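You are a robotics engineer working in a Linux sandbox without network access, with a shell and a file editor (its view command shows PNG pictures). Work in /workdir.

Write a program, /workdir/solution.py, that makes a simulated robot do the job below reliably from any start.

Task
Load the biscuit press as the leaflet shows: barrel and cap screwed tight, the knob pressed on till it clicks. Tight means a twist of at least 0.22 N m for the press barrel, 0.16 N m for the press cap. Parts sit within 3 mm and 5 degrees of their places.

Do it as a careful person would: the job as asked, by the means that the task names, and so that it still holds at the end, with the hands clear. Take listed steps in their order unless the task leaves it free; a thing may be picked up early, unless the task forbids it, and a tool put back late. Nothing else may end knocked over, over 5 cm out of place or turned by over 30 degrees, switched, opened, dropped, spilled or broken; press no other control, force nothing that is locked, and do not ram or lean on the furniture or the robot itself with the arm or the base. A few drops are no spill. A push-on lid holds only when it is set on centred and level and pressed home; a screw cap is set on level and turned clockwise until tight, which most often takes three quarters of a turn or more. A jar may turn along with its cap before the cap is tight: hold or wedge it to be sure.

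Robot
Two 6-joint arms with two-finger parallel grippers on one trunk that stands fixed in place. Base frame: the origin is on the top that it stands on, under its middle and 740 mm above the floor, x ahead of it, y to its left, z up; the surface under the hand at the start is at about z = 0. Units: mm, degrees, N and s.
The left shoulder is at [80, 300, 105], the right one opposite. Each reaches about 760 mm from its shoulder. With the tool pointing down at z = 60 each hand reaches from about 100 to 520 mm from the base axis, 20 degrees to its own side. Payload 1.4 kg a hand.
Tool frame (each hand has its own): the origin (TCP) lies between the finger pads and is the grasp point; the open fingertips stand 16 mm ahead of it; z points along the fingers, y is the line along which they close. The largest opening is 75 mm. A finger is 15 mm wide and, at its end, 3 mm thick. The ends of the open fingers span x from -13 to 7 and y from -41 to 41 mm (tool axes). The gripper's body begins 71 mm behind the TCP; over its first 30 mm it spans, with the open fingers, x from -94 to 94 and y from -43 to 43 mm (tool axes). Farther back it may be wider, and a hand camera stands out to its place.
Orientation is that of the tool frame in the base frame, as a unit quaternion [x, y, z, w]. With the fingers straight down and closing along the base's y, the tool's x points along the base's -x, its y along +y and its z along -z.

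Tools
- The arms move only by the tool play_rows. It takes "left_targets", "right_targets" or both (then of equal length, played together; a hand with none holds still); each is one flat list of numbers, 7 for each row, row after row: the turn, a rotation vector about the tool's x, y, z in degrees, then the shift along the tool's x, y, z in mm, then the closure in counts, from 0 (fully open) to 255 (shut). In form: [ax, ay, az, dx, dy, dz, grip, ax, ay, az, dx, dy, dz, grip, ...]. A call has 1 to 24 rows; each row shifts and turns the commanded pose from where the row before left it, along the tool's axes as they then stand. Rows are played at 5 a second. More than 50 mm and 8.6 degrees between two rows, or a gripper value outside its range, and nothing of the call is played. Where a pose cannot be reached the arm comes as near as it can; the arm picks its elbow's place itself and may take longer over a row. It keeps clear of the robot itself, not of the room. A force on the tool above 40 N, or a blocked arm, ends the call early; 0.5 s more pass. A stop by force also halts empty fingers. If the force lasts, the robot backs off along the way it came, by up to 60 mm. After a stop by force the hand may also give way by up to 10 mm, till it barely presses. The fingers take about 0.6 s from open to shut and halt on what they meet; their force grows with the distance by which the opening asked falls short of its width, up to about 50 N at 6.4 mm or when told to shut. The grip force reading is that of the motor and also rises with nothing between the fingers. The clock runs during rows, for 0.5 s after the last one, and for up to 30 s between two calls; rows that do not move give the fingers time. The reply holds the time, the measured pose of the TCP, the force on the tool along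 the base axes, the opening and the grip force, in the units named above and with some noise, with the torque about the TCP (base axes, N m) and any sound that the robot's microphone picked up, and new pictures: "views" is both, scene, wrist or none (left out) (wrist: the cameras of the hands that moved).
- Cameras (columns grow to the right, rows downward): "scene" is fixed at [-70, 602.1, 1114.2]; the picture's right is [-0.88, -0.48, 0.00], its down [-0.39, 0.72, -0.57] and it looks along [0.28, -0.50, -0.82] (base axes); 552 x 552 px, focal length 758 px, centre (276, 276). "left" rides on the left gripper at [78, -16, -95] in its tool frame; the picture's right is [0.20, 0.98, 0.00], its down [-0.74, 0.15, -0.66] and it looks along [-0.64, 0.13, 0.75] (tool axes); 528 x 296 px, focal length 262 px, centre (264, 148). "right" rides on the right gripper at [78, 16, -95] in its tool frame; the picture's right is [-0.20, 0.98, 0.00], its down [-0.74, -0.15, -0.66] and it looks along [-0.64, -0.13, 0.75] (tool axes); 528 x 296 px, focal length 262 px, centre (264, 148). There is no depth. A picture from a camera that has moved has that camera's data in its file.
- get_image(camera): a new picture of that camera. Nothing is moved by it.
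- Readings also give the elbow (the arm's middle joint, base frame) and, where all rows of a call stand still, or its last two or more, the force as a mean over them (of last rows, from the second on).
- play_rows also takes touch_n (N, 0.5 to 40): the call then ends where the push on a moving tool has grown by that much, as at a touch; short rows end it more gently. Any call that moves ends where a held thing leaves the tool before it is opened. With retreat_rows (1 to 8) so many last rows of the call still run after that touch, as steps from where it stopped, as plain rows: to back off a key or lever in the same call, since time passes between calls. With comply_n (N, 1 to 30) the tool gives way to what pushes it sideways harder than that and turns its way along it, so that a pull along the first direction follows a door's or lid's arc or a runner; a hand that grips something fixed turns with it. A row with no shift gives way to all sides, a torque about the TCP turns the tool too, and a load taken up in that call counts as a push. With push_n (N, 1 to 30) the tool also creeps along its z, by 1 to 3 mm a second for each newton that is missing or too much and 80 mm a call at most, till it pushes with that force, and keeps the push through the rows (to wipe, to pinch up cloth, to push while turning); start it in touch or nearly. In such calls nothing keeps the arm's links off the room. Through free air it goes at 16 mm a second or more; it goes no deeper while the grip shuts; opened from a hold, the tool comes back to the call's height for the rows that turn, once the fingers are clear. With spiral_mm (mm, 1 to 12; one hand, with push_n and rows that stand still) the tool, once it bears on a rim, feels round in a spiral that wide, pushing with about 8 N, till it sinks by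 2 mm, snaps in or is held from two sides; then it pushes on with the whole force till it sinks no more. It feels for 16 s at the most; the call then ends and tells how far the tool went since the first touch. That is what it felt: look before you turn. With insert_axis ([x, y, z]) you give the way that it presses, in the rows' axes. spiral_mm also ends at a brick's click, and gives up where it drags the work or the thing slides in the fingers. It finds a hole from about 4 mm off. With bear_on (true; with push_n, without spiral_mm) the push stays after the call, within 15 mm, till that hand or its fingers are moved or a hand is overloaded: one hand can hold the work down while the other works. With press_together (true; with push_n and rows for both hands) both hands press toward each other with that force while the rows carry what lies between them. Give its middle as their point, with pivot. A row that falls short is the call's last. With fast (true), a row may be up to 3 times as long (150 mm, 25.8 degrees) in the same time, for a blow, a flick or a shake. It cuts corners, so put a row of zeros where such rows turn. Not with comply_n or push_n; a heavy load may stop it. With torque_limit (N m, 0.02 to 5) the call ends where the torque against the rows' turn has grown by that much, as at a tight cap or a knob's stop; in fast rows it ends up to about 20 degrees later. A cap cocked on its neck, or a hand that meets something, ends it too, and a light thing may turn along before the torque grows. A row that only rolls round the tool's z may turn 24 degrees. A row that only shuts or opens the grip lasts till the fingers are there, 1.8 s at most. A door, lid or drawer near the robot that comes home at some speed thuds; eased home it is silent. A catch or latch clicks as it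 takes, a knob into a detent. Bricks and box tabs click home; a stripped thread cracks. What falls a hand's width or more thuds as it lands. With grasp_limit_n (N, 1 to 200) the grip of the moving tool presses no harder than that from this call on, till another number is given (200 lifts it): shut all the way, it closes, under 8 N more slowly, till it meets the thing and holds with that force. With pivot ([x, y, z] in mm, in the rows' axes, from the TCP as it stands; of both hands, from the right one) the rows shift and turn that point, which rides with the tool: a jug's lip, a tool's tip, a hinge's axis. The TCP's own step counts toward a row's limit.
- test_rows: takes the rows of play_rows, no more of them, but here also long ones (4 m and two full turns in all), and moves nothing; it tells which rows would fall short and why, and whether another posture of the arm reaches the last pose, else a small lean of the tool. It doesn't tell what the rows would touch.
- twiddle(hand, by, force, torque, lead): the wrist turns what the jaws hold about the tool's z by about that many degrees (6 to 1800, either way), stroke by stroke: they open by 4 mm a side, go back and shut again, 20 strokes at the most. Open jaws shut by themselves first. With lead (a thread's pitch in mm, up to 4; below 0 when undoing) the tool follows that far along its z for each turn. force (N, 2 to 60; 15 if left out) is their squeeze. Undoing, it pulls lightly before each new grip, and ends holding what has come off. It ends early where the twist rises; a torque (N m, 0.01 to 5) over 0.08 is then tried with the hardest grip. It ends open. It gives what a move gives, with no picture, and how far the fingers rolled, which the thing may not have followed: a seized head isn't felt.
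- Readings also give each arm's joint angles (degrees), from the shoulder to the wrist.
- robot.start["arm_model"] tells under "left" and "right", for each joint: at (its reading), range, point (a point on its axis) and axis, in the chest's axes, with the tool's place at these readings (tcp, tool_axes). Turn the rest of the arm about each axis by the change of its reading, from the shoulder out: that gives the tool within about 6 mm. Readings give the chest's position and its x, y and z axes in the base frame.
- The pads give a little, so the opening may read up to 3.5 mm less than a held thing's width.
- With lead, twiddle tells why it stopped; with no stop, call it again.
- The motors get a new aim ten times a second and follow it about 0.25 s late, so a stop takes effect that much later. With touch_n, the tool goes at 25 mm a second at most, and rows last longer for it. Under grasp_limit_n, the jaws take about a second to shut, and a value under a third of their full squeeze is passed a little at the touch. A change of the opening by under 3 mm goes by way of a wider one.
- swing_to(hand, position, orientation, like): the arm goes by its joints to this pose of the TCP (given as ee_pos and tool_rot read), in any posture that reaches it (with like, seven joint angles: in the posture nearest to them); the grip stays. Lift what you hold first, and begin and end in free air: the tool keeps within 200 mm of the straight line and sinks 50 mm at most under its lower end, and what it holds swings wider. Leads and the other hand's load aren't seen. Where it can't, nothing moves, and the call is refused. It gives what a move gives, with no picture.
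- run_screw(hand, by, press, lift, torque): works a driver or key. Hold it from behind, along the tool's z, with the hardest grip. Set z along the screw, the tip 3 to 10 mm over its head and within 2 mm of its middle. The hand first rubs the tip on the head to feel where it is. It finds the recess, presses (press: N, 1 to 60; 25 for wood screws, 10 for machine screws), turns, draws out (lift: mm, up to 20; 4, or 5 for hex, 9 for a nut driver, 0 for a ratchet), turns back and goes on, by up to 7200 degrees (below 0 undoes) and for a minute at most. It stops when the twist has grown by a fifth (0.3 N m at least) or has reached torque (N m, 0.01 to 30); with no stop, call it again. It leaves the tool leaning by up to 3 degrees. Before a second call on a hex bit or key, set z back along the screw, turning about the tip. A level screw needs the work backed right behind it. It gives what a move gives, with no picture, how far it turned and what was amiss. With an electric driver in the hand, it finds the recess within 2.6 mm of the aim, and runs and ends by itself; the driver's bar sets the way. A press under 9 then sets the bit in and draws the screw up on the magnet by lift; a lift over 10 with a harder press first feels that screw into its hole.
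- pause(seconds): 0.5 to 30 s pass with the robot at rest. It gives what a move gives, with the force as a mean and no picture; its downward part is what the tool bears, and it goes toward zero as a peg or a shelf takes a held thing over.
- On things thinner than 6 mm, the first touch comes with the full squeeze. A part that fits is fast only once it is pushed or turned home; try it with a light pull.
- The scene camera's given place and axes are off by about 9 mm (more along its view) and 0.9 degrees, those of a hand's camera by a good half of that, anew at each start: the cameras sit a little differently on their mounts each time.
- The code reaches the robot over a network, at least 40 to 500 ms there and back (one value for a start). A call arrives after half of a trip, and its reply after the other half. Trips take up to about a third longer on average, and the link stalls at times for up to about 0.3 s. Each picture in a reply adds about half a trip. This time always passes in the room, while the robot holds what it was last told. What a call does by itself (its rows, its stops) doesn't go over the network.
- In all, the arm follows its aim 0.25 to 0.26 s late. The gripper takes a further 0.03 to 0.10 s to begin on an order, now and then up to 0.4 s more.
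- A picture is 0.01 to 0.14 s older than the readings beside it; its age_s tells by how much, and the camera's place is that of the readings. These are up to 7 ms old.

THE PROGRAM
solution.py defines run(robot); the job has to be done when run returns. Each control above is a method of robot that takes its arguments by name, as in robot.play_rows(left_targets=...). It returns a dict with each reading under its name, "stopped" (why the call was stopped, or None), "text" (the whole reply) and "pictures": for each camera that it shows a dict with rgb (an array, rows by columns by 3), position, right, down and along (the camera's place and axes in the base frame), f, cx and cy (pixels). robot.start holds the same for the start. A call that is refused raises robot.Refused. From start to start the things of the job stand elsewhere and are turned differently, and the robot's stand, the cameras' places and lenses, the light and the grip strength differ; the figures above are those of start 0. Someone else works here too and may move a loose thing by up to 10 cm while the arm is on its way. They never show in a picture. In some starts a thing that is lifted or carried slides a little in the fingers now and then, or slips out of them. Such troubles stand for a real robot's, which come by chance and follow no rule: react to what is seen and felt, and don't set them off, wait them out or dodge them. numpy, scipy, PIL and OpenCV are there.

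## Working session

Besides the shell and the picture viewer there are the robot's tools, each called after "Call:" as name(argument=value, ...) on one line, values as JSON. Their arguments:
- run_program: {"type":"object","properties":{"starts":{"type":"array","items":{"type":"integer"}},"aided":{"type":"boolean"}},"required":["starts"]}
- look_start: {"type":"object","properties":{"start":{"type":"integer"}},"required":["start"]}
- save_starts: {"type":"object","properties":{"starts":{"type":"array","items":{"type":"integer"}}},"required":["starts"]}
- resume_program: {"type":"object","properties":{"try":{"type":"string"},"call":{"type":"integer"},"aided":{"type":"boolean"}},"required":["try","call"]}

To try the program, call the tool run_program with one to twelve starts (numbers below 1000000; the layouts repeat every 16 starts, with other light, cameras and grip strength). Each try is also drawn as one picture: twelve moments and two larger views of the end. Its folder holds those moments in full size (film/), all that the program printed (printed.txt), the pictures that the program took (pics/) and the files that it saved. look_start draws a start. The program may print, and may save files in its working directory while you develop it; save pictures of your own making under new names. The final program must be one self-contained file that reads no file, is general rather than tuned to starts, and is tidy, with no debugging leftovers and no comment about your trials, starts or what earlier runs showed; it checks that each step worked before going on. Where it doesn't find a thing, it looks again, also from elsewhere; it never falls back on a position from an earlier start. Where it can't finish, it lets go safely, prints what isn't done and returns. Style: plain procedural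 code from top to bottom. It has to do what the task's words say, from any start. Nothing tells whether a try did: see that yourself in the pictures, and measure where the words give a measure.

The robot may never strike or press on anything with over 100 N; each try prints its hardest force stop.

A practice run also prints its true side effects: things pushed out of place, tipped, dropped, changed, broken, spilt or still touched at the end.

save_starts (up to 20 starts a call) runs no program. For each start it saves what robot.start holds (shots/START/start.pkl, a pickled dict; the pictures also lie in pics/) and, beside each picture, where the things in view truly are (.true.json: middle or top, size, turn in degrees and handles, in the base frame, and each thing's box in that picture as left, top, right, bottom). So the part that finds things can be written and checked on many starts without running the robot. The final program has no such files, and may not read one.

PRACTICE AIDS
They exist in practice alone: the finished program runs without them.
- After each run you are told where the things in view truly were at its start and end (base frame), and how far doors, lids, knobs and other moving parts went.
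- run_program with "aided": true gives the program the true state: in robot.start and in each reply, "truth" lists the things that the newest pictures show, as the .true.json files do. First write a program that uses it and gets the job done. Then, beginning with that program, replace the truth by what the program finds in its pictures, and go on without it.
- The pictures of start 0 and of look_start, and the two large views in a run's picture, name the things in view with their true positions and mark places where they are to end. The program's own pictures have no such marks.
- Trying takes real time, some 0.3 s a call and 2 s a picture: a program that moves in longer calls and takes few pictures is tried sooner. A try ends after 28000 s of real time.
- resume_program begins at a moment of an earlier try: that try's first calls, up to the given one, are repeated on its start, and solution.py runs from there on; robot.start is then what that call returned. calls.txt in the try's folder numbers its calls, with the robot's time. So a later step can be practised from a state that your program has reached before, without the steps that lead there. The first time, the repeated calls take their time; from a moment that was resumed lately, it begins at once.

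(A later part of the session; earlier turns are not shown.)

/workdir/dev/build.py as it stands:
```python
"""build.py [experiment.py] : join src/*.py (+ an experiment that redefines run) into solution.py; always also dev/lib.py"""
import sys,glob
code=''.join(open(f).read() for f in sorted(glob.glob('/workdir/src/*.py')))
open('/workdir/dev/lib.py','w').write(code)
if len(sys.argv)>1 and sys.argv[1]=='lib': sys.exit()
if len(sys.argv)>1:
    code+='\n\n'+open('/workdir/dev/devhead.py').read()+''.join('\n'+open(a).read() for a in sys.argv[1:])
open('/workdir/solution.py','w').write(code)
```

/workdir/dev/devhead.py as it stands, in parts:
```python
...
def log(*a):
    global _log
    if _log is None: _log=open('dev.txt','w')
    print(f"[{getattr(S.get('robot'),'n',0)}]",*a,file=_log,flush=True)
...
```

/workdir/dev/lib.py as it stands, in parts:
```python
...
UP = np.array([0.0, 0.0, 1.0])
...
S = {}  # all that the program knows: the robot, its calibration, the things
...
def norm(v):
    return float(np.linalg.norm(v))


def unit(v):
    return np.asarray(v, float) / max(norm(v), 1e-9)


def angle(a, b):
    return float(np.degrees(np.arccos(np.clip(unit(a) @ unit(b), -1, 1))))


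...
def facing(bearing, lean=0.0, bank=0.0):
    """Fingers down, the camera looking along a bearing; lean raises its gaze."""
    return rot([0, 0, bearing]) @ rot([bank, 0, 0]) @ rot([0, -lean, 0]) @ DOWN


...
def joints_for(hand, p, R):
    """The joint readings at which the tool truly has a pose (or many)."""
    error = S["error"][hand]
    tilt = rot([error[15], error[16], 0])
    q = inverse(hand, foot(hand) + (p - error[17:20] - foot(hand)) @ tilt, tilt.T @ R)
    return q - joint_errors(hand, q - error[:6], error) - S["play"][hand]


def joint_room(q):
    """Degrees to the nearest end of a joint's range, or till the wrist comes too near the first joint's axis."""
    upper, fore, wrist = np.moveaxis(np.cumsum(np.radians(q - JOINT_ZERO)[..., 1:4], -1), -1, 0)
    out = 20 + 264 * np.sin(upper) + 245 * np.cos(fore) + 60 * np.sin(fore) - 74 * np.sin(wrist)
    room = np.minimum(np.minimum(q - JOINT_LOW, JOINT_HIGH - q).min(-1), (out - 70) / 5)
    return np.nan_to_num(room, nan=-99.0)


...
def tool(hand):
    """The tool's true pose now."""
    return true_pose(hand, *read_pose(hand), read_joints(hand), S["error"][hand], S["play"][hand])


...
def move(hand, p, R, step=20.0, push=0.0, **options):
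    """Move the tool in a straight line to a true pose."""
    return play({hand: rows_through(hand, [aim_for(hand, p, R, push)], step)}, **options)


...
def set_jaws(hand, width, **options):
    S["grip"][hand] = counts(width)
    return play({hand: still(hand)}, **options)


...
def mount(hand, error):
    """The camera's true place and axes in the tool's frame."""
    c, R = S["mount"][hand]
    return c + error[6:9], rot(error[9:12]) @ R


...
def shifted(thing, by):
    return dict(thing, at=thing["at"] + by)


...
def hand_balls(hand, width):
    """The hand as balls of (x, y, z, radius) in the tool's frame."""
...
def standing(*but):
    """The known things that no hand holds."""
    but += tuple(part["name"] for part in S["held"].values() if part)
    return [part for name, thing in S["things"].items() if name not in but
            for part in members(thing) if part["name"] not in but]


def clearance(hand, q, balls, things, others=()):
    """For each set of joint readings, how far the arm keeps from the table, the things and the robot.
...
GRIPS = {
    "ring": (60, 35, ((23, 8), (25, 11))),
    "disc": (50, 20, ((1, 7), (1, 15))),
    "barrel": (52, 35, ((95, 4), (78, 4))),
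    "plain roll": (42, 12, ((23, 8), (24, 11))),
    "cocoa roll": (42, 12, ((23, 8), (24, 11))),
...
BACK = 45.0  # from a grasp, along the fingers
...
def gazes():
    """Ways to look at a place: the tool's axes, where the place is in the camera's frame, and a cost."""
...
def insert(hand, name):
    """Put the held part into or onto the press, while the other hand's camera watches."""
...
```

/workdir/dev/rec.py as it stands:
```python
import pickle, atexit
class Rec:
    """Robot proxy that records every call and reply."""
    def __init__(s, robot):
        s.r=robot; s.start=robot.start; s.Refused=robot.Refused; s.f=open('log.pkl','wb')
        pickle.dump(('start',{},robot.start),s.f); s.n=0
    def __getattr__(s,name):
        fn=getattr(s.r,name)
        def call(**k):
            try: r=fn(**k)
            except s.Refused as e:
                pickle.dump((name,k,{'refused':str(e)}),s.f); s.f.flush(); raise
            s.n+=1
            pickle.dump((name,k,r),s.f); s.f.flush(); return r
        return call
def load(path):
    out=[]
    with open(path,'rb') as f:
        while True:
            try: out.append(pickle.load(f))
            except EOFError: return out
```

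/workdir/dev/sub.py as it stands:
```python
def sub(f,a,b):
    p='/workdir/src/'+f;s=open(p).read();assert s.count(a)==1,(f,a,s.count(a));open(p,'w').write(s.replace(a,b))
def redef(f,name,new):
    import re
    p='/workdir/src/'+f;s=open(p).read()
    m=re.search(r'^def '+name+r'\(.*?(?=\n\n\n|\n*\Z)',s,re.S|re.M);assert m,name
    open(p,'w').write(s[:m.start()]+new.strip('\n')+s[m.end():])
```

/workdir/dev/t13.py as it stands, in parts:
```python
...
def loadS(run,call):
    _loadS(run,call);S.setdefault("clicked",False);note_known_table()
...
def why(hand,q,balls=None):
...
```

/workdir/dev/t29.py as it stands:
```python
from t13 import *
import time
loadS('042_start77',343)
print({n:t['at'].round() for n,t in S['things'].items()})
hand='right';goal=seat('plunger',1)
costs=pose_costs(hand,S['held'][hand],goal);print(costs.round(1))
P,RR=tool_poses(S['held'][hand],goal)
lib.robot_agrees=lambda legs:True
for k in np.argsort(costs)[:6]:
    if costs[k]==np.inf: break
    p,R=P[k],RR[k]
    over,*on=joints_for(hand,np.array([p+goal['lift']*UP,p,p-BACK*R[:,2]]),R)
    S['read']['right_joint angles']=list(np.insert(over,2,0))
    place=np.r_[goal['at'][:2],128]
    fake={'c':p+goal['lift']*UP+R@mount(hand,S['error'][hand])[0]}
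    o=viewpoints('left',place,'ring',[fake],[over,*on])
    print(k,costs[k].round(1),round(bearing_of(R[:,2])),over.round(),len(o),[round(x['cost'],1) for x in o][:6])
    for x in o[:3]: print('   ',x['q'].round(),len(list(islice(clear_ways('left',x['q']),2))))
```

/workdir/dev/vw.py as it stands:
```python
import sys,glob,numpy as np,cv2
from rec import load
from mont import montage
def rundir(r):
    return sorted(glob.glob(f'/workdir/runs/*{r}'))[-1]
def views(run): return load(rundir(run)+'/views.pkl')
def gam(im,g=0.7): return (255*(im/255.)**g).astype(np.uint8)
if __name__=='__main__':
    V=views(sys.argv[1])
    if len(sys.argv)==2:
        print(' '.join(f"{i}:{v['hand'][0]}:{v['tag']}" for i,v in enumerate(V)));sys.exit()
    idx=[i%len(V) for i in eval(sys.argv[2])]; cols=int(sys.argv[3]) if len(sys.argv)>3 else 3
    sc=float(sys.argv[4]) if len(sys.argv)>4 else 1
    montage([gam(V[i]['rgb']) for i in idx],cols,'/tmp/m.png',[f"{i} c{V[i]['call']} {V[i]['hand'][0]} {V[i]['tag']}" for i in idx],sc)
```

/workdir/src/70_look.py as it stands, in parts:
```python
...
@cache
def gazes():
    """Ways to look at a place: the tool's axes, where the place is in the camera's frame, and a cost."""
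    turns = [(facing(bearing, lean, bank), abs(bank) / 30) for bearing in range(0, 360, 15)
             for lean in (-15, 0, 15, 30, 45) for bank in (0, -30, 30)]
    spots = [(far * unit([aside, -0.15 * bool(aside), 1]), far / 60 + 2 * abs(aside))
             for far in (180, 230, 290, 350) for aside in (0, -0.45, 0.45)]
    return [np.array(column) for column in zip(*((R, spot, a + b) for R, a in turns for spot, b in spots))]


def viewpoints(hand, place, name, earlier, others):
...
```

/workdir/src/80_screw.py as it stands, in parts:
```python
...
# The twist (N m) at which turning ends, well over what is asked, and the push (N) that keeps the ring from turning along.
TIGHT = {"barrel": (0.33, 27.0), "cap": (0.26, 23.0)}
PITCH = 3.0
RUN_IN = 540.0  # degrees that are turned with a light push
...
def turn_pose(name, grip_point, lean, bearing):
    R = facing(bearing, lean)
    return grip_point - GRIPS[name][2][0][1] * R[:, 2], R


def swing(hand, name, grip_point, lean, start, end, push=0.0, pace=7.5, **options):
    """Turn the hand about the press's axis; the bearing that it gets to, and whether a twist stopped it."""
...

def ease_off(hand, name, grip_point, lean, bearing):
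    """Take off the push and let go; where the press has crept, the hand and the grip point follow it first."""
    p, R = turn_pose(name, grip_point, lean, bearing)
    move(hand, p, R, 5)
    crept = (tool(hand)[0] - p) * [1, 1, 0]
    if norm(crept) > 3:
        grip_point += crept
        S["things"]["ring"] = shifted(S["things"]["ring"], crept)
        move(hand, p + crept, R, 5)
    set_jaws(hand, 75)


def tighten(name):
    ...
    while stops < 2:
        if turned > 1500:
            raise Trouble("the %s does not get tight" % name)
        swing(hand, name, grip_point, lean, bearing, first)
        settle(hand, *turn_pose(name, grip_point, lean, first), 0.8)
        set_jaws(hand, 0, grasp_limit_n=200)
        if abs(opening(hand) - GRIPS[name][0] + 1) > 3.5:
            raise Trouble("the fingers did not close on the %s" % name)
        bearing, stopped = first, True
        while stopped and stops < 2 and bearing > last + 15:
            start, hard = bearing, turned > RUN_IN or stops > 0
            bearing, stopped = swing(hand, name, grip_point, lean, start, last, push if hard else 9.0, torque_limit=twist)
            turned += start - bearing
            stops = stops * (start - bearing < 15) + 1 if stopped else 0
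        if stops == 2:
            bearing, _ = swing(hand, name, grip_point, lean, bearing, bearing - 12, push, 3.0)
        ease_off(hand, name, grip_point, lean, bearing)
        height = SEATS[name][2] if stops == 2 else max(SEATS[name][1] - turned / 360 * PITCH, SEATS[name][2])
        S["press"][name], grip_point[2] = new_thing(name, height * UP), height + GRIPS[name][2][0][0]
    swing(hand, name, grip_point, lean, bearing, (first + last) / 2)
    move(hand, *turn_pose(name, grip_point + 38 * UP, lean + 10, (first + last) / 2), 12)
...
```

```bash
cd /workdir/dev; cat >> t29.py <<'E'
k=17;p,R0=P[k],RR[k]
over,*on=joints_for(hand,np.array([p+goal['lift']*UP,p,p-BACK*R0[:,2]]),R0)
S['read']['right_joint angles']=list(np.insert(over,2,0))
(R, spot, cost), (mount_c, mount_R) = gazes(), mount('left', S["error"]['left'])
gaze = (R @ mount_R @ spot[:, :, None])[:, :, 0]
for z in (128,80,40):
    place=np.r_[goal['at'][:2],z]
    q = joints_for('left', place - gaze - R @ mount_c, R)
    fit=joint_room(q)>8;print(z,len(q),fit.sum())
    g=clearance('left',q[fit],hand_balls('left',75),standing(),[over,*on])
    g2=clearance('left',q[fit],hand_balls('left',75),standing(),[])
    print(np.sort(g)[::-1][:12],np.sort(g2)[::-1][:12],(g2>25).sum())
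    for j in np.argsort(-g)[:4]: print('  ',why('left',q[fit][j]),(place-gaze[fit][j]).round(),spot[fit][j].round())
E
OMP_NUM_THREADS=1 python3 t29.py | tail -19
```

```text
20 2.4 120 [ 72.  19.  59.  80.  66. -49.] 0 []
128 4320 278
[21.4 15.6 15.5 12.7  9.4  9.   9.   8.9  8.   6.4  5.7  4.6] [80.  72.4 72.  72.  71.9 71.9 67.2 67.1 67.1 65.6 64.4 63.4] 87
   (array([  1., -12., 129.,  77.,  37., -67.]), 'room 11', [(21, 'robot', -11), (52, 'other', -197), (58, 'second board', -222)]) [160. 312. 123.] [-94. -31. 208.]
   (array([ 19., -38., 111.,  77.,  61., -86.]), 'room 8', [(17, 'other', -79), (72, 'robot', -7), (99, 'beyond', -7)]) [226. 322. 269.] [-118.  -39.  262.]
   (array([126., -24., 122.,  79., 121.,  16.]), 'room 9', [(21, 'robot', -78), (32, 'beyond', -145), (45, 'other', -218)]) [ 10. 257. 199.] [ 94. -31. 208.]
   (array([ 16., -17., 132.,  60.,  37., -44.]), 'room 18', [(9, 'other', -197), (13, 'barrel', -217), (22, 'robot', -11)]) [156. 262. 124.] [-73. -24. 163.]
80 4320 490
[68.5 62.9 39.8 30.5 29.6 29.1 27.8 24.7 21.9 21.4 19.2 18.5] [86.8 86.7 83.8 82.8 81.5 81.5 78.5 77.2 75.5 72.4 69.6 68.9] 86
   (array([   4.,   -2.,  115.,   80.,   45., -106.]), 'room 8', [(77, 'second board', -223), (79, 'stand', -11), (84, 'knob', -11)]) [297. 324. 123.] [-118.  -39.  262.]
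   (array([ -5., -17., 126.,  77.,  44., -97.]), 'room 11', [(69, 'robot', -73), (72, 'stand', -222), (77, 'second board', -224)]) [229. 356. 123.] [-118.  -39.  262.]
   (array([ 18.,  10., 112.,  79.,  50., -70.]), 'room 9', [(40, 'table', -222), (50, 'second board', -206), (50, 'other', -161)]) [246. 283. 122.] [-94. -31. 208.]
   (array([ 15.,  -5., 122.,  76.,  57., -44.]), 'room 12', [(31, 'robot', -11), (44, 'other', -161), (47, 'second board', -218)]) [168. 295. 165.] [-94. -31. 208.]
40 4320 649
[44.1 44.  38.1 36.8 36.7 33.  26.4 26.2 23.2 22.6 22.1 19.8] [84.1 83.7 80.4 76.9 75.2 74.  72.3 72.3 71.8 65.1 65.1 65.1] 51
   (array([ 22.,   5., 104.,  77.,  59., -99.]), 'room 11', [(55, 'other', -3), (84, 'second board', -221), (87, 'barrel', -137)]) [344. 258. 152.] [-118.  -39.  262.]
   (array([ 16.,  -6., 115.,  72.,  59., -89.]), 'room 16', [(59, 'other', -77), (74, 'second board', -223), (87, 'barrel', -137)]) [292. 304. 152.] [-118.  -39.  262.]
   (array([   4.,   -0.,  122.,   70.,   45., -106.]), 'room 12', [(38, 'second board', -223), (43, 'stand', -11), (54, 'table', -221)]) [297. 324.  83.] [-118.  -39.  262.]
   (array([ 11., -19., 125.,  70.,  59., -78.]), 'room 18', [(60, 'other', -77), (72, 'second board', -224), (72, 'stand', -222)]) [229. 336. 152.] [-118.  -39.  262.]
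```

```bash
cd /workdir; grep -v "every row" runs/042_start82/dev.txt | cut -c1-170 | awk '/tighten barrel/{f=1} f' | head -60; grep "ring \[\|board" runs/042_start82/dev.txt | head -5 | cut -c1-150; ls runs/042_start82 | tr '\n' ' '
```

```text
[145] ===== tighten barrel t=240 real=412
[151]    again ['47l'] ring fit 0.42 d [-0.2  0.1  0.1]
[161]    swing left lean 0 push 9.0 turned 199 of 200 stop False z 120.9 F [ 1.1 -0.7  8.2] Tz 0.02 w 50.9
[173]    swing left lean 0 push 9.0 turned 199 of 200 stop False z 119.2 F [0.3 0.8 6.1] Tz 0.03 w 51.1
[184]    swing left lean 0 push 9.0 turned 198 of 200 stop False z 117.3 F [0.4 0.4 6.4] Tz 0.06 w 51.1
[194]    swing left lean 0 push 27.0 turned 196 of 200 stop False z 111.3 F [ 3.6  1.4 20.3] Tz 0.28 w 50.7
[204]    robot: stopped in row 3 (left hand): the torque grew by the amount asked; the commanded pose is now the measured one
[204]    swing left lean 0 push 27.0 turned 4 of 200 stop True z 116.8 F [ 1.5 -1.6  4. ] Tz -0.04 w 50.9
[206]    robot: stopped in row 6 (left hand): the torque grew by the amount asked; the commanded pose is now the measured one
[206]    swing left lean 0 push 27.0 turned 36 of 196 stop True z 116.6 F [ 0.2 -1.1  5.1] Tz -0.01 w 50.9
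[208]    swing left lean 0 push 27.0 turned 154 of 160 stop False z 114.2 F [ 0.3  1.2 29.9] Tz 0.15 w 50.5
[221]    robot: stopped in row 11 (left hand): the torque grew by the amount asked; the commanded pose is now the measured one
[221]    swing left lean 0 push 27.0 turned 75 of 200 stop True z 120.6 F [-0.6  0.   3.5] Tz -0.06 w 49.4
[223]    robot: stopped in row 3 (left hand): the torque grew by the amount asked; the commanded pose is now the measured one
[223]    swing left lean 0 push 27.0 turned 14 of 125 stop True z 124.6 F [ 0.9 -0.4 -2.1] Tz -0.01 w 48.6
[225]    swing left lean 0 push 27.0 turned 8 of 12 stop False z 116.8 F [ 2.1  7.3 20.3] Tz 0.53 w 48.6
[238] TROUBLE the ring is not where it was < see_again see_press is_seated tighten keep_trying run fit 0.02
[248]   best_fits ['50l', '51l'] ring [222.1  82.4  30. ] tilt 179.9@47 fit 0.05 | next [(0, 0.0)]
[248]   best_fits ['50l', '51l'] ring [225.4  57.   -0. ] tilt 0.1@-129 fit 0.51 | next [(0, 0.35), (0, 0.3)]
[255]   best_fits ['52l', '53l'] ring [228.6  60.6   0.1] tilt 0.1@172 fit 0.35 | next [(180, 0.09)]
[255]    anyhow ring [228.7  60.6   0.2] tilt 0.6@144 fit 0.35
[255]    anyhow ring [230.2  44.8  30.5] tilt 179.7@19 fit 0.09
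[255] ===== tighten barrel t=480 real=676
[258]    again ['54l'] ring fit 0.46 d [ 2.7 -2.5  0.2]
[265]    robot: stopped in row 6 (left hand): the torque grew by the amount asked; the commanded pose is now the measured one
[265]    swing left lean 0 push 27.0 turned 36 of 200 stop True z 116.3 F [ 1.3 -2.   2.6] Tz 0.01 w 51.1
[267]    robot: stopped in row 3 (left hand): the torque grew by the amount asked; the commanded pose is now the measured one
[267]    swing left lean 0 push 27.0 turned 2 of 164 stop True z 116.1 F [ 2.4 -3.   4. ] Tz -0.02 w 51.1
[269]    swing left lean 0 push 27.0 turned 9 of 12 stop False z 110.8 F [ 0.3 -1.7 26.7] Tz 0.51 w 51.1
[281]    again ['55l', '56l'] ring fit 0.51 d [-1.5 -0.7 -0.3]
[281]    seated ['55l', '56l'] barrel 0.06 barrel [229.7  57.4  17.9] tilt 0.0@83 fit 0.42 ring [229.7  57.4   0. ]
[281] ===== put plain roll t=532 real=732
[288]   best_fits ['57l', '58l'] plain roll [220.6 327.   20.7] tilt 90.0@80 fit 0.20 | next [(90, np.float64(0.12)), (90, np.float64(0.08))]
[288]    anyhow plain roll [220.1 327.3  20.6] tilt 89.6@78 fit 0.41
[288]    anyhow plain roll [220.5 327.1  20.4] tilt 88.5@80 fit 0.40
[288]    anyhow plain roll [236.3 334.4  21.3] tilt 90.0@151 fit 0.24
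[288]   best_fits ['57l', '58l'] plain roll [219.6 339.3  20.7] tilt 90.0@61 fit 0.06 | next [(90, np.float64(0.06)), (0, np.float64(0.05))]
[340]   best_fits ['57l', '58l', '59l', '60r'] plain roll [220.5 327.2  20.7] tilt 89.9@80 fit 0.32 | next [(0, np.float64(0.23)), (90, np.float64(0.15))]
[349]   best_fits ['75l', '76l'] plain roll [220.3 327.2  20.7] tilt 90.0@79 fit 0.21 | next [(0, np.float64(0.14)), (90, np.float64(0.09))]
[349]    anyhow plain roll [220.1 327.3  20.6] tilt 89.6@78 fit 0.44
[349]    anyhow plain roll [220.8 327.3  19.9] tilt 84.8@81 fit 0.43
[349]    anyhow plain roll [227.1 345.    7.8] tilt 21.0@-137 fit 0.35
[401]   best_fits ['57l', '58l', '59l', '60r'] plain roll [220.4 327.2  20.7] tilt 90.0@79 fit 0.26 | next [(0, np.float64(0.15)), (90, np.float64(0.12))]
[410]   best_fits ['93l', '94l'] plain roll [220.7 327.1  20.7] tilt 90.0@81 fit 0.18 | next [(0, np.float64(0.12)), (90, np.float64(0.1))]
[410]    anyhow plain roll [220.1 327.3  20.6] tilt 89.6@78 fit 0.44
[410]    anyhow plain roll [220.7 327.2  19.9] tilt 85.3@81 fit 0.43
[410]    anyhow plain roll [224.3 347.    0.5] tilt 4.2@90 fit 0.29
[410] TROUBLE the plain roll is nowhere to be seen < locate put_in_place keep_trying run fit 0.29
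[419]   best_fits ['95l', '96l'] ring [229.7  57.3  -0.1] tilt 0.0@32 fit 0.52 | next [(180, 0.13)]
[419] ===== put plain roll t=756 real=898
[426]   best_fits ['97l', '98l'] plain roll [220.5 327.   20.7] tilt 90.0@80 fit 0.19 | next [(90, np.float64(0.11)), (0, np.float64(0.06))]
[426]    anyhow plain roll [220.1 327.2  20.6] tilt 89.7@78 fit 0.38
[426]    anyhow plain roll [220.  327.3  20.6] tilt 89.5@78 fit 0.38
[426]    anyhow plain roll [235.5 334.   19.5] tilt 78.4@147 fit 0.25
[426]   best_fits ['97l', '98l'] plain roll [225.7 344.6  20.6] tilt 90.0@92 fit 0.07 | next [(90, np.float64(0.05)), (0, np.float64(0.03))]
[478]   best_fits ['97l', '98l', '99l', '100r'] plain roll [220.5 327.1  20.7] tilt 90.0@80 fit 0.31 | next [(0, np.float64(0.22)), (90, np.float64(0.15))]
[487]   best_fits ['115l', '116l'] plain roll [220.5 326.6  20.6] tilt 90.0@80 fit 0.26 | next [(90, np.float64(0.11)), (0, np.float64(0.11))]
[487]    anyhow plain roll [220.  327.2  20.7] tilt 89.8@78 fit 0.45
[487]    anyhow plain roll [234.9 333.7  14.8] tilt 63.8@146 fit 0.21
[487]    anyhow plain roll [226.1 336.5   6.9] tilt 27.4@128 fit 0.24
[30]   first board [ 254.7 -171.5   -0. ] tilt 0.0@110 fit 0.73
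[30]   second board [226.4 216.8  -0. ] tilt 0.0@127 fit 0.76
[30]   ring [116.6  69.9   0.2] tilt 0.1@-55 fit 0.64
[37]   best_fits ['16l', '17l'] ring [116.6  69.8  -0. ] tilt 0.1@10 fit 0.67 | next [(180, 0.27)]
[37]   move left cost 1.0 lean -0 world 0 to ring [204.  52.   0.] tilt 0.0@0 fit 0.00
S_104.pkl S_145.pkl S_255.pkl S_281.pkl S_30.pkl S_419.pkl S_557.pkl S_68.pkl S_702.pkl S_741.pkl S_778.pkl S_823.pkl S_873.pkl S_937.pkl calls.txt dev.txt film film.png log.pkl pics printed.txt solution.py views.pkl 
```

```bash
cd /workdir/dev; cat lg.py | head -30; python3 lg.py 042_start82 184 238 l | cut -c1-190
```

```text
"""lg.py RUN a b hand: readings of calls"""
import sys,numpy as np
from vw import *
L=load(rundir(sys.argv[1])+'/log.pkl');off=sum(1 for _ in open(rundir(sys.argv[1])+'/calls.txt'))-len(L)+1
h={'l':'left','r':'right'}[sys.argv[4]]
for i in range(int(sys.argv[2]),int(sys.argv[3])+1):
    n,k,r=L[i-off]
    if n=='get_image': print(i,'img',k['camera']);continue
    if n=='test_rows': print(i,'test',r['text'][:150]);continue
    t=np.array(k.get(h+'_targets',[])).reshape(-1,7)
    print(i,len(t),t[:,:6].sum(0).round(1) if len(t) else '',t[-1,6].round() if len(t) else '',{a:b for a,b in k.items() if 'targets' not in a},r[h+'_ee_pos'],'F',r[h+'_wrist_force'],'w',r[h+'_width'],'q',np.delete(r[h+'_joint angles'],2).round().astype(int),r['stopped'] or '')
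184 3 [ 1.   0.  22.2  1.1 -4.  -0.3] 255.0 {'torque_limit': 0.33} [214.9, 31.7, 126.2] F [0.4, 0.4, 6.4] w 51.1 q [ 68   2 103  69  90 -90] 
185 6 [ -5.2   2.3  -1.3   6.4  15.1 -18.8] 255.0 {} [216.4, 31.9, 128.2] F [1.6, -0.5, 0.1] w 51.1 q [ 68   2 103  69  91 -89] 
186 1 [ 0.   0.1  0.   4.1 -2.1 -0.2] 255.0 {} [217.7, 33.3, 128.1] F [0.8, -0.8, 0.1] w 51.1 q [ 68   1 103  69  91 -90] 
187 1 [0. 0. 0. 0. 0. 0.] 0.0 {} [217.6, 33.6, 128.1] F [0.3, 0.2, 0.2] w 75.0 q [ 68   1 103  69  91 -90] 
188 1 [-0.  -0.  -0.  -0.  -0.2  1.6] 0.0 {} [217.7, 33.2, 128.1] F [-0.1, -0.5, 0.0] w 75.0 q [ 68   1 103  69  91 -90] 
189 24 [  -1.6    0.2 -176.2   -3.5    5.4    3.3] 0.0 {} [224.3, 33.9, 124.9] F [0.4, -0.5, 1.3] w 75.0 q [51  5 99 69 90 70] 
190 3 [ -0.   -0.1 -22.   -0.9   0.   -1.5] 0.0 {} [225.3, 34.1, 126.3] F [0.2, -0.6, 0.4] w 75.0 q [ 50   2 103  69  91  91] 
191 1 [0. 0. 0. 0. 0. 0.] 255.0 {'grasp_limit_n': 200} [224.2, 34.8, 126.1] F [1.1, -0.5, 0.3] w 50.7 q [ 50   2 103  68  90  91] 
192 15 [-15.4  -6.6   1.7 -16.3  44.8  54. ] 255.0 {} [220.0, 37.3, 117.8] F [-1.5, -0.6, 21.0] w 50.7 q [ 50   3 104  69  90  91] 
193 24 [ 19.9  -0.4 175.    7.5 -75.7  -4.6] 255.0 {'torque_limit': 0.33} [218.3, 41.7, 118.4] F [0.6, 1.7, 21.5] w 50.7 q [ 67   6 100  70  91 -67] 
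194 3 [  2.9   0.1  21.9   2.9 -12.1   2.2] 255.0 {'torque_limit': 0.33} [224.1, 39.0, 119.8] F [3.6, 1.4, 20.3] w 50.7 q [ 67   2 104  68  92 -88] 
195 15 [-15.7   6.7  -2.7  16.1  45.  -54.6] 255.0 {} [221.3, 35.4, 126.6] F [0.4, 1.7, -0.6] w 50.7 q [ 68   2 103  69  92 -87] 
196 2 [ 0.   0.1  0.   6.1 -1.1 -0.1] 255.0 {} [223.1, 36.7, 127.6] F [0.1, -1.8, 0.3] w 50.7 q [ 67   2 103  69  91 -88] 
197 1 [0. 0. 0. 0. 0. 0.] 0.0 {} [223.8, 37.1, 127.7] F [0.0, 0.6, -1.0] w 74.7 q [ 67   2 103  69  91 -88] 
198 1 [-0.  -0.  -0.  -0.  -0.1  1. ] 0.0 {} [223.9, 36.8, 127.7] F [-0.9, -0.8, -0.7] w 74.7 q [ 67   2 103  69  91 -88] 
199 24 [  -1.6    0.3 -173.7   -3.4    5.4    3.2] 0.0 {} [230.0, 36.5, 123.9] F [-2.0, 0.7, -0.5] w 74.7 q [50  6 98 69 90 68] 
200 3 [ -0.   -0.1 -21.7  -0.9   0.1  -1.4] 0.0 {} [230.9, 36.8, 125.8] F [0.4, -0.2, -0.5] w 74.7 q [ 49   2 102  69  90  90] 
201 1 [ 0.  -0.   0.   0.4  1.3  1. ] 0.0 {} [229.7, 38.0, 124.7] F [0.1, -0.4, -0.3] w 74.7 q [ 49   2 103  69  90  90] 
202 1 [0. 0. 0. 0. 0. 0.] 255.0 {'grasp_limit_n': 200} [229.4, 38.4, 124.4] F [0.0, -0.5, 0.4] w 50.9 q [ 49   2 103  68  90  90] 
203 15 [-15.3  -6.3   1.7 -15.4  44.9  53.6] 255.0 {} [224.8, 41.2, 116.6] F [-0.2, -0.8, 22.7] w 50.9 q [ 49   3 104  69  90  90] 
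204 24 [ 19.9  -0.4 175.    7.9 -75.3  -4.5] 255.0 {'torque_limit': 0.33} [228.5, 31.9, 124.0] F [1.5, -1.6, 4.0] w 50.9 q [ 49   4 102  68  89  86] stopped in row 3 (left hand): the torque 
205 16 [-15.3  -6.7   1.3 -18.2  51.4  53.8] 255.0 {} [222.2, 38.0, 116.8] F [1.2, -4.4, 26.1] w 50.9 q [ 49   2 104  67  89  86] 
206 24 [ 19.5  -0.3 171.5   7.8 -73.3  -3.9] 255.0 {'torque_limit': 0.33} [199.9, 39.9, 119.3] F [0.2, -1.1, 5.1] w 50.9 q [52  8 98 71 84 52] stopped in row 6 (left hand): the torque grew b
207 12 [-12.   -4.5   0.1 -23.7  29.   46.5] 255.0 {} [197.9, 43.1, 113.9] F [-4.3, -5.2, 23.3] w 50.7 q [52  9 99 72 85 51] 
208 22 [ 17.7   0.3 157.2  12.3 -66.2   2.1] 255.0 {'torque_limit': 0.33} [215.3, 107.5, 116.0] F [0.3, 1.2, 29.9] w 50.5 q [ 66   2 107  81  97 -89] 
209 15 [-15.8   6.8  -3.5  16.6  45.8 -54.6] 255.0 {} [230.8, 70.4, 126.0] F [0.4, 1.3, 5.7] w 50.5 q [ 66   1 105  73  97 -87] 
210 8 [  0.1   0.6   0.   25.  -26.8  -2.5] 255.0 {} [235.7, 84.5, 128.0] F [-0.8, -0.5, 6.1] w 50.5 q [ 62  -5 110  70  94 -93] 
211 1 [0. 0. 0. 0. 0. 0.] 0.0 {} [236.5, 81.4, 121.7] F [-0.4, 0.2, 0.7] w 74.7 q [ 62  -5 111  68  93 -93] 
212 1 [0. 0. 0. 0. 0. 0.] 0.0 {} [236.4, 81.4, 121.7] F [-0.3, -0.1, 0.3] w 74.7 q [ 62  -5 111  68  93 -93] 
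213 24 [  -1.7    0.3 -179.7   -3.6    5.7    3.5] 0.0 {} [244.3, 75.2, 118.2] F [-0.8, 0.4, -0.6] w 74.7 q [ 44   0 105  67  92  68] 
214 2 [ -0.   -0.1 -15.   -0.7   0.1  -0.9] 0.0 {} [245.6, 76.1, 119.9] F [0.9, -1.4, 0.4] w 74.7 q [ 43  -2 108  67  92  82] 
215 1 [-0.6  1.2 -0.8  3.9  0.8 -3.1] 0.0 {} [242.7, 76.2, 120.7] F [-1.8, 0.9, -0.9] w 74.7 q [ 43  -2 108  68  91  83] 
216 1 [-0.   0.7  0.2  2.3 -0.6 -2.2] 0.0 {} [240.3, 76.5, 121.7] F [-0.5, 0.5, -1.4] w 74.7 q [ 43  -2 107  68  91  83] 
217 1 [ 0.2  0.4  0.1  1.1 -2.  -1.1] 0.0 {} [239.3, 74.9, 123.2] F [-1.1, 0.2, -0.7] w 74.7 q [ 43  -2 107  69  90  83] 
218 1 [ 0.6 -0.1  0.  -0.4 -1.5 -0. ] 0.0 {} [240.4, 74.4, 123.4] F [-1.2, 0.2, -0.8] w 74.7 q [ 43  -2 107  69  90  83] 
219 1 [0. 0. 0. 0. 0. 0.] 255.0 {'grasp_limit_n': 200} [242.1, 72.2, 124.7] F [0.0, 0.5, 0.1] w 50.0 q [ 43  -2 107  68  90  83] 
220 14 [-14.6  -4.9   1.1 -13.4  41.5  49. ] 255.0 {} [237.7, 75.2, 117.6] F [-1.4, -4.3, 21.7] w 49.8 q [ 43  -1 107  69  90  83] 
221 24 [ 1.980e+01  5.000e-01  1.751e+02  1.330e+01 -7.430e+01  1.000e-01] 255.0 {'torque_limit': 0.33} [217.2, 124.2, 117.1] F [-0.6, 0.0, 3.5] w 49.4 q [ 50   8 100  80  96  16] stopped in
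222 12 [  7.9  -4.2   0.5 -33.8 -33.3  31.2] 255.0 {} [219.4, 120.2, 113.9] F [-2.6, 6.0, 19.4] w 49.4 q [ 50   8 100  79  96  17] 
223 17 [ 14.2   1.4 122.9  17.9 -53.    6.7] 255.0 {'torque_limit': 0.33} [226.0, 131.8, 121.2] F [0.9, -0.4, -2.1] w 48.6 q [51  8 99 80 99  4] stopped in row 3 (left hand): the torque grew
224 14 [ 11.   -5.8   0.7 -40.7 -41.3  33.8] 255.0 {} [228.5, 122.4, 115.5] F [1.2, 7.8, 20.1] w 48.6 q [ 51   8 100  77  98   5] 
225 5 [ 1.2  0.1 11.9  0.8 -4.   0.2] 255.0 {} [233.6, 116.5, 115.4] F [2.1, 7.3, 20.3] w 48.6 q [52  8 99 76 98 -4] 
226 9 [ -1.6  -7.3  -3.1 -13.1   2.4 -42.1] 255.0 {} [231.2, 72.4, 121.0] F [1.2, 0.1, 2.6] w 48.5 q [53  6 98 69 89 -3] 
227 1 [ 0.1  0.  -0.   3.8 -2.8 -0.3] 255.0 {} [228.9, 70.1, 120.9] F [0.7, 0.1, 0.0] w 48.5 q [53  6 98 69 89 -3] 
228 1 [0. 0. 0. 0. 0. 0.] 0.0 {} [225.9, 65.3, 121.0] F [0.5, -0.3, 0.2] w 75.0 q [54  6 98 68 87 -3] 
229 1 [0. 0. 0. 0. 0. 0.] 0.0 {} [225.9, 65.2, 121.0] F [0.2, -1.7, 0.1] w 75.0 q [54  6 98 68 87 -3] 
230 1 [ 0.   0.   2.5  0.1 -0.1  0. ] 0.0 {} [225.5, 62.8, 121.5] F [0.2, -1.0, 0.0] w 75.0 q [54  6 98 68 87 -4] 
231 4 [  0.4 -10.    0.2  -6.4  -0.3 -41.8] 0.0 {} [223.8, 64.9, 163.3] F [-0.8, 0.5, -0.5] w 75.0 q [53 -3 99 67 85 -5] 
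232 test every row is in reach
233 12 [ -6.1   8.5 -29.3  90.2 -41.3  -1.3] 0.0 {} [129.8, 98.1, 144.3] F [-0.6, 0.2, -0.4] w 75.0 q [ 63 -13 111  73  89  34] 
234 img left
235 test every row is in reach
236 24 [   5.1   -2.3   85.5 -117.1  127.6  -11.4] 0.0 {} [310.7, 55.4, 181.9] F [-0.1, -0.5, 0.3] w 75.0 q [ 49  11  79  77  87 -65] 
237 9 [ 4.1  3.3 34.9  2.2 48.8 32.4] 0.0 {} [351.5, 20.1, 159.7] F [-0.2, -0.1, -0.4] w 75.0 q [  50   21   72   79   90 -100] 
238 img left
```

```bash
cd /workdir; for d in runs/029_* runs/042_* runs/026_* runs/028_*; do python3 - $d <<'E'
import sys,re
o=[]
for l in open(sys.argv[1]+'/dev.txt'):
    if 'tighten' in l and '=====' in l: o.append('|'+l.split()[3][0])
    m=re.search(r'push (2\d).0 turned (-?\d+) of (\d+) stop (\w+) z \S+ F \[(.*)\] Tz (\S+)',l)
    if m:
        F=float(m[5].split()[2])
        o.append(f"{m[2]}"+('s' if m[4]=='True' else f"({m[6]}/{F:.0f})"))
    m=re.search(r'again .* ring fit \S+ d \[(.*)\]',l)
    if m and o and o[-1].endswith(')'): d=[float(x) for x in m[1].split()];o.append(f"d{(d[0]**2+d[1]**2)**.5:.0f}")
print(sys.argv[1][5:],' '.join(o))
E
done
```

```text
029_start57 |b 173s 18s 13s 10(0.27/23) d4 |c 83s 2s 8(0.33/21) d1
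029_start58 |b 152s 3s 8(0.33/24) d2 |c 127s 2s 10(0.27/19) d4
029_start59 |b 169s 8s 9(0.31/25) d3 |c 119s 2s 9(0.2/22) d1
029_start60 |b 188s 13s 8(0.37/24) d1 |c 142(0.12/19) 12s 4s 9(0.51/24) d3
029_start61 |b 115s 3s 9(0.46/20) d1 |c 139(0.08/23) 21s 7s 9(0.25/18) d2
029_start62 |b 119s 1s 9(0.44/26) d0 |c 115(0.07/18) 29s 4s 9(0.37/24) d3
029_start63 |b 168s 3s 9(0.37/24) d2 |c 131s 2s 9(0.37/20) d4
029_start64 |b 197(0.29/23) 1s 13s 10(0.44/26) d6 |c 139(0.05/19) 20s 2s 9(0.38/23) d3
029_start65 |b 123s 14s 10(0.11/24) d3 |c 135(0.05/20) 36s 5s 10(0.27/19) d2
029_start66 |b 149s 2s 9(0.35/22) d6
029_start69 |b 152s 11s 9(0.41/22) d3 |c 139(0.01/20) 46s 1s 9(0.34/21) d3
029_start70 
042_start71 |b 149s 21s 15s 12s 10(0.33/23) d12
042_start72 |b 140s 4s 9(0.24/21) d0
042_start73 |b 142s 14s 9(0.29/22) d3 |c 58s 3s 9(0.34/22) d1
042_start74 |b 145s 1s 9(0.4/22) d3
042_start75 |b 150s 1s 8(0.4/26) d2 |c 123s 2s 9(0.43/22) d1
042_start76 |b 195(0.05/23) 22s 2s 8(0.37/28) d5 |c 143(0.14/21) 14s 2s 9(0.38/24) d3
042_start77 |b 129s 13s 10(0.24/22) d2
042_start78 |b 187(0.03/22) 17s 14s 9(0.42/26) d1 |c 135(0.03/21) 37s 4s 9(0.37/23) d4
042_start79 |b 196(0.2/22) 14s 22s 2s 10(0.33/25) d1 |c 130s 14s 9(0.23/18) d9
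042_start80 |b 147s 1s 9(0.34/25) d1 |c 62s 2s 9(0.42/20) d2
042_start82 |b 196(0.28/20) 4s 36s 154(0.15/30) 75s 14s 8(0.53/20) |b 36s 2s 9(0.51/27) d2 |c 120s 7s 10(0.17/20) d2
042_start84 |b 146s 2s 8(0.26/24) d2 |c 141s 3s 8(0.17/17) d12
026_start50 |b 155s 0s 8(0.49/23) d7 |c 122s 11s 8(0.26/18) d5
026_start51 |b 147s 11s 9(0.39/24) d7
026_start52 
026_start53 |b 139s 14s 9(0.35/25) d3
028_start51 |b 136s 1s 9(0.15/23) |b |b
028_start52 |b |b |b
028_start53 
028_start54 |b 154s 5s 9(0.26/23) d6 |b 16s 19s 13s 9(0.43/24) d5
028_start55 |b 147s 9s 9(0.24/23) d5 |c 128s 2s 9(0.25/19) d5
028_start56 |b 139s 12s 9(0.4/23) |b |b
```

```bash
cd /workdir/dev; cat > t30.py <<'E'
from t13 import *
from rec import load
import re,glob
for k in (71,73,74,76,79,82,84):
    run=f'042_start{k}';L=load(rundir(run)+'/log.pkl');off=sum(1 for _ in open(rundir(run)+'/calls.txt'))-len(L)+1
    txt=open(rundir(run)+'/dev.txt').read()
    for m in re.finditer(r'\[(\d+)\] ===== tighten (\w+)',txt):
        c=int(m[1]);loadS(run,c);o=[];i=c+1;ref=None
        while i-off<len(L):
            n,kw,r=L[i-off];i+=1
            if n=='get_image' and o: break
            if n!='play_rows': continue
            hand='left' if 'left_targets' in kw else 'right'
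            S['read'].update({a:b for a,b in r.items() if a!='pictures'});p,R=tool(hand)
            if 'grasp_limit_n' in kw: ref=p;o.append('|')
            if 'torque_limit' in kw: o.append(f"{norm((p-ref)[:2]):.0f}/{angle(R[:,2],-UP):.0f}"+('s' if r['stopped'] else ''))
        print(k,m[2],' '.join(o))
E
OMP_NUM_THREADS=1 python3 t30.py
```

```text
71 barrel | 2/1 1/1 | 4/1 4/1 | 2/1 2/1 | 7/2s 15/3s 16/4s | 3/0s
73 barrel | 2/1 2/1 | 3/0 3/1 | 4/0 4/0 | 8/2s 8/2s
73 cap | 3/10 | 4/10 | 4/9 | 4/10 | 6/9 | 2/10s 1/10s
74 barrel | 1/0 1/0 | 1/1 2/1 | 3/1 3/0 | 8/2s 10/2s
76 barrel | 3/10 3/10 | 10/9 8/10 | 6/10 6/10 | 15/7 14/8 | 3/10s 3/9s
76 cap | 6/9 | 4/10 | 8/9 | 2/10 | 2/11 | 2/10s 1/10s
79 barrel | 3/1 4/1 | 4/1 6/1 | 5/1 4/1 | 6/2 10/2 | 2/1s 2/1s 3/2s
79 cap | 2/1 2/1 | 6/1 6/1 | 2/0 2/1 | 7/3s 17/5s
82 barrel | 3/1 3/1 | 2/1 3/1 | 3/1 3/1 | 9/2 10/2 | 6/1s 27/7s 70/17 | 56/15s 61/16s
82 barrel | 4/0s 3/0s
82 cap | 2/0 3/1 | 1/1 1/1 | 3/1 2/1 | 3/1s 4/0s
84 barrel | 1/0 2/0 | 2/1 3/1 | 1/1 1/1 | 9/2s 11/2s
84 cap | 1/0 0/1 | 2/1 3/1 | 3/1 4/1 | 15/4s 19/5s
```

```bash
cd /workdir/dev; cat sub.py; cat > e1.py <<'E'
from sub import *
sub('80_screw.py','TIGHT = {"barrel": (0.33, 27.0), "cap": (0.26, 23.0)}','TIGHT = {"barrel": (0.29, 27.0), "cap": (0.23, 23.0)}')
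sub('80_screw.py','''        bearing, stopped = first, True
        while stopped and stops < 2 and bearing > last + 15:
            start, hard = bearing, turned > RUN_IN or stops > 0
            bearing, stopped = swing(hand, name, grip_point, lean, start, last, push if hard else 9.0, torque_limit=twist)
''','''        bearing = first
        while stops < 2 and bearing > last + 15 and norm(creep(hand, name, grip_point)) < 12:
            start = bearing
            end, force = (max(start - 45, last), push) if turned > RUN_IN or stops else (last, 9.0)
            bearing, stopped = swing(hand, name, grip_point, lean, start, end, force, torque_limit=twist)
''')
redef('80_screw.py','ease_off','''def creep(hand, name, grip_point):
    """How far the gripped part has got from its place, along the table."""
    p, R = tool(hand)
    return (p + GRIPS[name][2][0][1] * R[:, 2] - grip_point) * [1, 1, 0]


def ease_off(hand, name, grip_point, lean, bearing):
    """Take off the push and let go; where the press has crept, the hand and the grip point follow it first."""
    move(hand, *turn_pose(name, grip_point, lean, bearing), 5)
    crept = creep(hand, name, grip_point)
    if norm(crept) > 3:
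        grip_point += crept
        S["things"]["ring"] = shifted(S["things"]["ring"], crept)
        move(hand, *turn_pose(name, grip_point, lean, bearing), 5)
    set_jaws(hand, 75)
''')
redef('70_look.py','gazes','''def gazes():
    """Ways to look at a place: the tool's axes, where the place is in the camera's frame, and a cost."""
    turns = [(facing(bearing, lean, bank), abs(bank) / 30) for bearing in range(0, 360, 15)
             for lean in range(-30, 46, 15) for bank in range(-45, 46, 15)]
    sides = [(0, 0), (0, 0.3)] + [(s * x, y) for x, y in ((0.45, 0.15), (0.3, 0.33), (0.65, 0.2)) for s in (1, -1)]
    spots = [(far * unit([aside, -up, 1]), far / 60 + 2 * abs(aside) + 12 * max(up - 0.15, 0))
             for far in (180, 230, 290, 350) for aside, up in sides]
    return [np.array(column) for column in zip(*((R, spot, a + b) for R, a in turns for spot, b in spots))]
''')
E
python3 e1.py; grep -n -B2 -A10 "def gazes" ../src/70_look.py; python3 build.py lib; time OMP_NUM_THREADS=1 python3 t29.py | sed -n 1,24p; cat ../src/25_edges.py
```

```text
def sub(f,a,b):
    p='/workdir/src/'+f;s=open(p).read();assert s.count(a)==1,(f,a,s.count(a));open(p,'w').write(s.replace(a,b))
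def redef(f,name,new):
    import re
    p='/workdir/src/'+f;s=open(p).read()
    m=re.search(r'^def '+name+r'\(.*?(?=\n\n\n|\n*\Z)',s,re.S|re.M);assert m,name
    open(p,'w').write(s[:m.start()]+new.strip('\n')+s[m.end():])
8-
9-@cache
10:def gazes():
11-    """Ways to look at a place: the tool's axes, where the place is in the camera's frame, and a cost."""
12-    turns = [(facing(bearing, lean, bank), abs(bank) / 30) for bearing in range(0, 360, 15)
13-             for lean in range(-30, 46, 15) for bank in range(-45, 46, 15)]
14-    sides = [(0, 0), (0, 0.3)] + [(s * x, y) for x, y in ((0.45, 0.15), (0.3, 0.33), (0.65, 0.2)) for s in (1, -1)]
15-    spots = [(far * unit([aside, -up, 1]), far / 60 + 2 * abs(aside) + 12 * max(up - 0.15, 0))
16-             for far in (180, 230, 290, 350) for aside, up in sides]
17-    return [np.array(column) for column in zip(*((R, spot, a + b) for R, a in turns for spot, b in spots))]
18-
19-
20-def viewpoints(hand, place, name, earlier, others):
{'first board': array([354., -96.,   0.]), 'second board': array([359., 273.,   0.]), 'leaflet': array([644.,  69., 100.]), 'cap': array([ 378., -203.,    0.]), 'knob': array([385., 312.,  18.]), 'ring': array([142.,  83.,  -0.]), 'plunger': array([192.,   2.,   0.]), 'stand': array([291., 271.,  18.])}
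[inf inf inf inf inf inf inf inf inf inf inf inf inf inf inf inf inf 0.7 0.9 1.5 2.4 inf inf inf]
17 0.7 75 [77. 12. 69. 68. 88. -3.] 6 [np.float64(6.8), np.float64(7.3), np.float64(7.8), np.float64(8.1), np.float64(9.2), np.float64(9.4)]
    [ 13.  -9. 126.  71.  56. 105.] 2
    [ 10.  -1. 112.  80.  56. 101.] 2
    [  2. -14. 123.  77.  56. 110.] 2
18 0.9 90 [ 75.  13.  68.  69.  80. -17.] 6 [np.float64(8.1), np.float64(8.6), np.float64(9.4), np.float64(9.7), np.float64(10.5), np.float64(11.5)]
    [  2. -14. 123.  77.  56. 110.] 2
    [ 10.  -1. 112.  80.  56. 101.] 2
    [  0.  -1. 124.  80.  52. 106.] 2
19 1.5 105 [ 74.  15.  65.  73.  72. -33.] 7 [np.float64(8.4), np.float64(8.9), np.float64(9.0), np.float64(10.3), np.float64(10.4), np.float64(11.5)]
    [  2. -14. 123.  77.  56. 110.] 2
    [ 10.  -1. 112.  80.  56. 101.] 2
    [  0.  -1. 124.  80.  52. 106.] 2
20 2.4 120 [ 72.  19.  59.  80.  66. -49.] 6 [np.float64(9.1), np.float64(9.6), np.float64(9.6), np.float64(10.1), np.float64(10.7), np.float64(11.1)]
    [  2. -14. 123.  77.  56. 110.] 2
    [ 10.  -1. 112.  80.  56. 101.] 2
    [  0.  -1. 124.  80.  52. 106.] 2
128 32256 1817
[63.3 55.8 55.7 54.3 52.4 51.6 48.8 48.8 45.3 42.3 37.3 35. ] [95.3 94.3 92.3 91.6 90.1 89.9 89.4 88.8 88.2 85.9 85.3 85.2] 800
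   (array([-10., -23., 119.,  80.,  44., -83.]), 'room 8', [(76, 'other', -77), (77, 'robot', -105), (114, 'stand', -222)]) [200. 363. 172.] [-156.  -48.  240.]
   (array([  2., -14., 123.,  77.,  56., 110.]), 'room 8', [(61, 'other', -222), (68, 'robot', -78), (73, 'barrel', -222)]) [311. 154. 266.] [124. -38. 190.]
   (array([ 11.,   2., 113.,  79.,  49., -60.]), 'room 9', [(56, 'second board', -222), (65, 'other', -209), (69, 'table', -222)]) [221. 298. 152.] [-124.  -38.  190.]
   (array([ 10.,  10., 113.,  79.,  39., -76.]), 'room 9', [(54, 'table', -222), (61, 'stand', -11), (61, 'second board', -178)]) [248. 286. 107.] [-124.  -38.  190.]


# ---------------------------------------------------------------- pictures

FINGER_PIECES = np.array([[(7, 0, 16), (-7, 0, 16), (7, 2.5, 16), (-7, 2.5, 16),
                           (7, 0, -11), (-31, 0, -11), (7, 6.5, -11), (-31, 6.5, -11)],
                          [(7, 0, -11), (-31, 0, -11), (7, 6.5, -11), (-31, 6.5, -11),
                           (7, 0, -55), (-92, 0, -55), (7, 24, -53), (-92, 24, -55)],
                          [(7, 0, -53), (-92, 0, -53), (7, 24, -53), (-92, 24, -53),
                           (7, 0, -70), (-92, 0, -70), (7, 24, -70), (-92, 24, -70)]], float)
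FINGER_RAIL = np.array([(x, y, z) for x in (7, -94) for y in (-60, 60) for z in (-61, -85)], float)


def project(view, points):
    local = (points - view["c"]) @ view["R"]
    depth = np.maximum(local[..., 2:], 1.0)
    return local[..., :2] / depth * view["K"][0, 0] + view["K"][:2, 2]


def rays(view, pixels):
    """Directions through pixels, in the camera's axes."""
    flat = (np.asarray(pixels, float) - view["K"][:2, 2]) / view["K"][0, 0]
    return np.concatenate([flat, np.ones_like(flat[..., :1])], -1)


def paint_hull(mask, view, points):
    pixels = np.clip(project(view, points), -3000, 3000)
    cv2.fillConvexPoly(mask, cv2.convexHull(np.round(pixels).astype(np.int32)), 1)


def finger_pieces(p, R, width):
    pieces = [(piece + [0, width / 2, 0]) * [1, s, 1] for piece in FINGER_PIECES for s in (1, -1)]
    return [p + piece @ R.T for piece in pieces + [FINGER_RAIL]]


def finger_mask(view):
    """Pixels that a hand's own fingers hide from its camera, or the near finger of the other hand."""
    if "fingers" not in view:
        mask = np.zeros(view["rgb"].shape[:2], np.uint8)
        for piece in finger_pieces(view["p"], view["tool"], view["opening"]):
            paint_hull(mask, view, piece)
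        p, R, width = view["other"]
        near = np.sign((view["c"] - p) @ R[:, 1])
        for piece in finger_pieces(p, R, width):
            if near * (piece.mean(0) - p) @ R[:, 1] > -1 and ((piece - view["c"]) @ view["R"][:, 2]).min() > 30:
                paint_hull(mask, view, piece)
        view["fingers"] = cv2.dilate(mask, np.ones((7, 7), np.uint8)) > 0
    return view["fingers"]


def in_sight(view, pixels, margin=3):
    hidden = finger_mask(view)
    h, w = hidden.shape
    column, row = np.round(np.clip(pixels, 0, [w - 1, h - 1])).astype(int).reshape(-1, 2).T
    inside = (column >= margin) & (column < w - margin) & (row >= margin) & (row < h - margin)
    return (inside & ~hidden[row, column]).reshape(pixels.shape[:-1])


def sample(image, pixels):
    grid = np.asarray(pixels, np.float32)
    rows = grid.reshape(len(grid), -1, 2)
    values = cv2.remap(image, rows, None, cv2.INTER_LINEAR, borderMode=cv2.BORDER_REPLICATE)
    return values.reshape(grid.shape[:-1] + image.shape[2:])


def shades(view):
    """Lightness and two colour differences, on which edges are measured."""
    if "shades" not in view:
        rgb = 60 * np.log(cv2.GaussianBlur(view["rgb"].astype(np.float32), (0, 0), 0.7) + 40)
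        view["shades"] = rgb @ np.array([[1 / 3, 1.5, 0.6], [1 / 3, -1.5, 0.6], [1 / 3, 0, -1.2]], np.float32)
    return view["shades"]


def edge_normals(view, points, directions):
    """Where edge points show, the picture's normals there, and the pixels
    that each moves along its normal for a millimetre along x, y and z."""
    pixels = project(view, points)
    along = project(view, points + 0.1 * directions) - pixels
    normals = along[:, ::-1] * [-1, 1] / np.maximum(np.linalg.norm(along, axis=1, keepdims=True), 1e-9)
    slopes = [((project(view, points + 0.1 * e) - pixels) * normals).sum(1) / 0.1 for e in np.eye(3)]
    return pixels, normals, np.array(slopes).T


def find_edges(view, pixels, normals, width):
    """For each point, how far along its normal the likeliest edge lies, and how clear it is."""
    t = np.arange(-np.ceil(4 * width) - 3, np.ceil(4 * width) + 4) / 2
    line = pixels[:, None] + t[:, None] * normals[:, None]
    along = normals[:, None, ::-1] * [1, -1]
    values = sum(sample(shades(view), line + k * along) for k in (-1.5, 0, 1.5)) / 3
    slope = np.linalg.norm(values[:, 2:] - values[:, :-2], axis=2)
    before, here, after, t = slope[:, :-2], slope[:, 1:-1], slope[:, 2:], t[2:-2]
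    clear = here ** 2 / (here ** 2 + 16.0) * ((here >= before) & (here > after))
    best = np.argmax(clear * np.exp(-0.5 * (t / width) ** 2), axis=1)
    pick = np.arange(len(best)), best
    shift = 0.25 * (before[pick] - after[pick]) / np.minimum(before[pick] - 2 * here[pick] + after[pick], -1e-6)
    return t[best] + np.clip(shift, -0.25, 0.25), clear[pick]


def edge_field(view):
    """Each pixel's edge strength and doubled edge direction, for quick searches."""
    if "field" not in view:
        soft = cv2.GaussianBlur(shades(view), (0, 0), 0.9)
        gx, gy = (cv2.Sobel(soft, cv2.CV_32F, k, 1 - k) / 8 for k in (1, 0))
        field = np.dstack([(gx * gx - gy * gy).sum(2), (2 * gx * gy).sum(2)])
        field /= (gx * gx + gy * gy).sum(2)[:, :, None] + 9
        view["field"] = cv2.GaussianBlur(field, (0, 0), 1.0)
    return view["field"]


def edge_agreement(view, pixels, normals):
    """From 1, where an edge runs square to the normal, to -1, where one runs along it."""
    field = sample(edge_field(view), pixels)
    nx, ny = normals[..., 0], normals[..., 1]
    return field[..., 0] * (nx * nx - ny * ny) + field[..., 1] * 2 * nx * ny
real	0m20.373s
user	0m15.834s
sys	0m4.534s
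```

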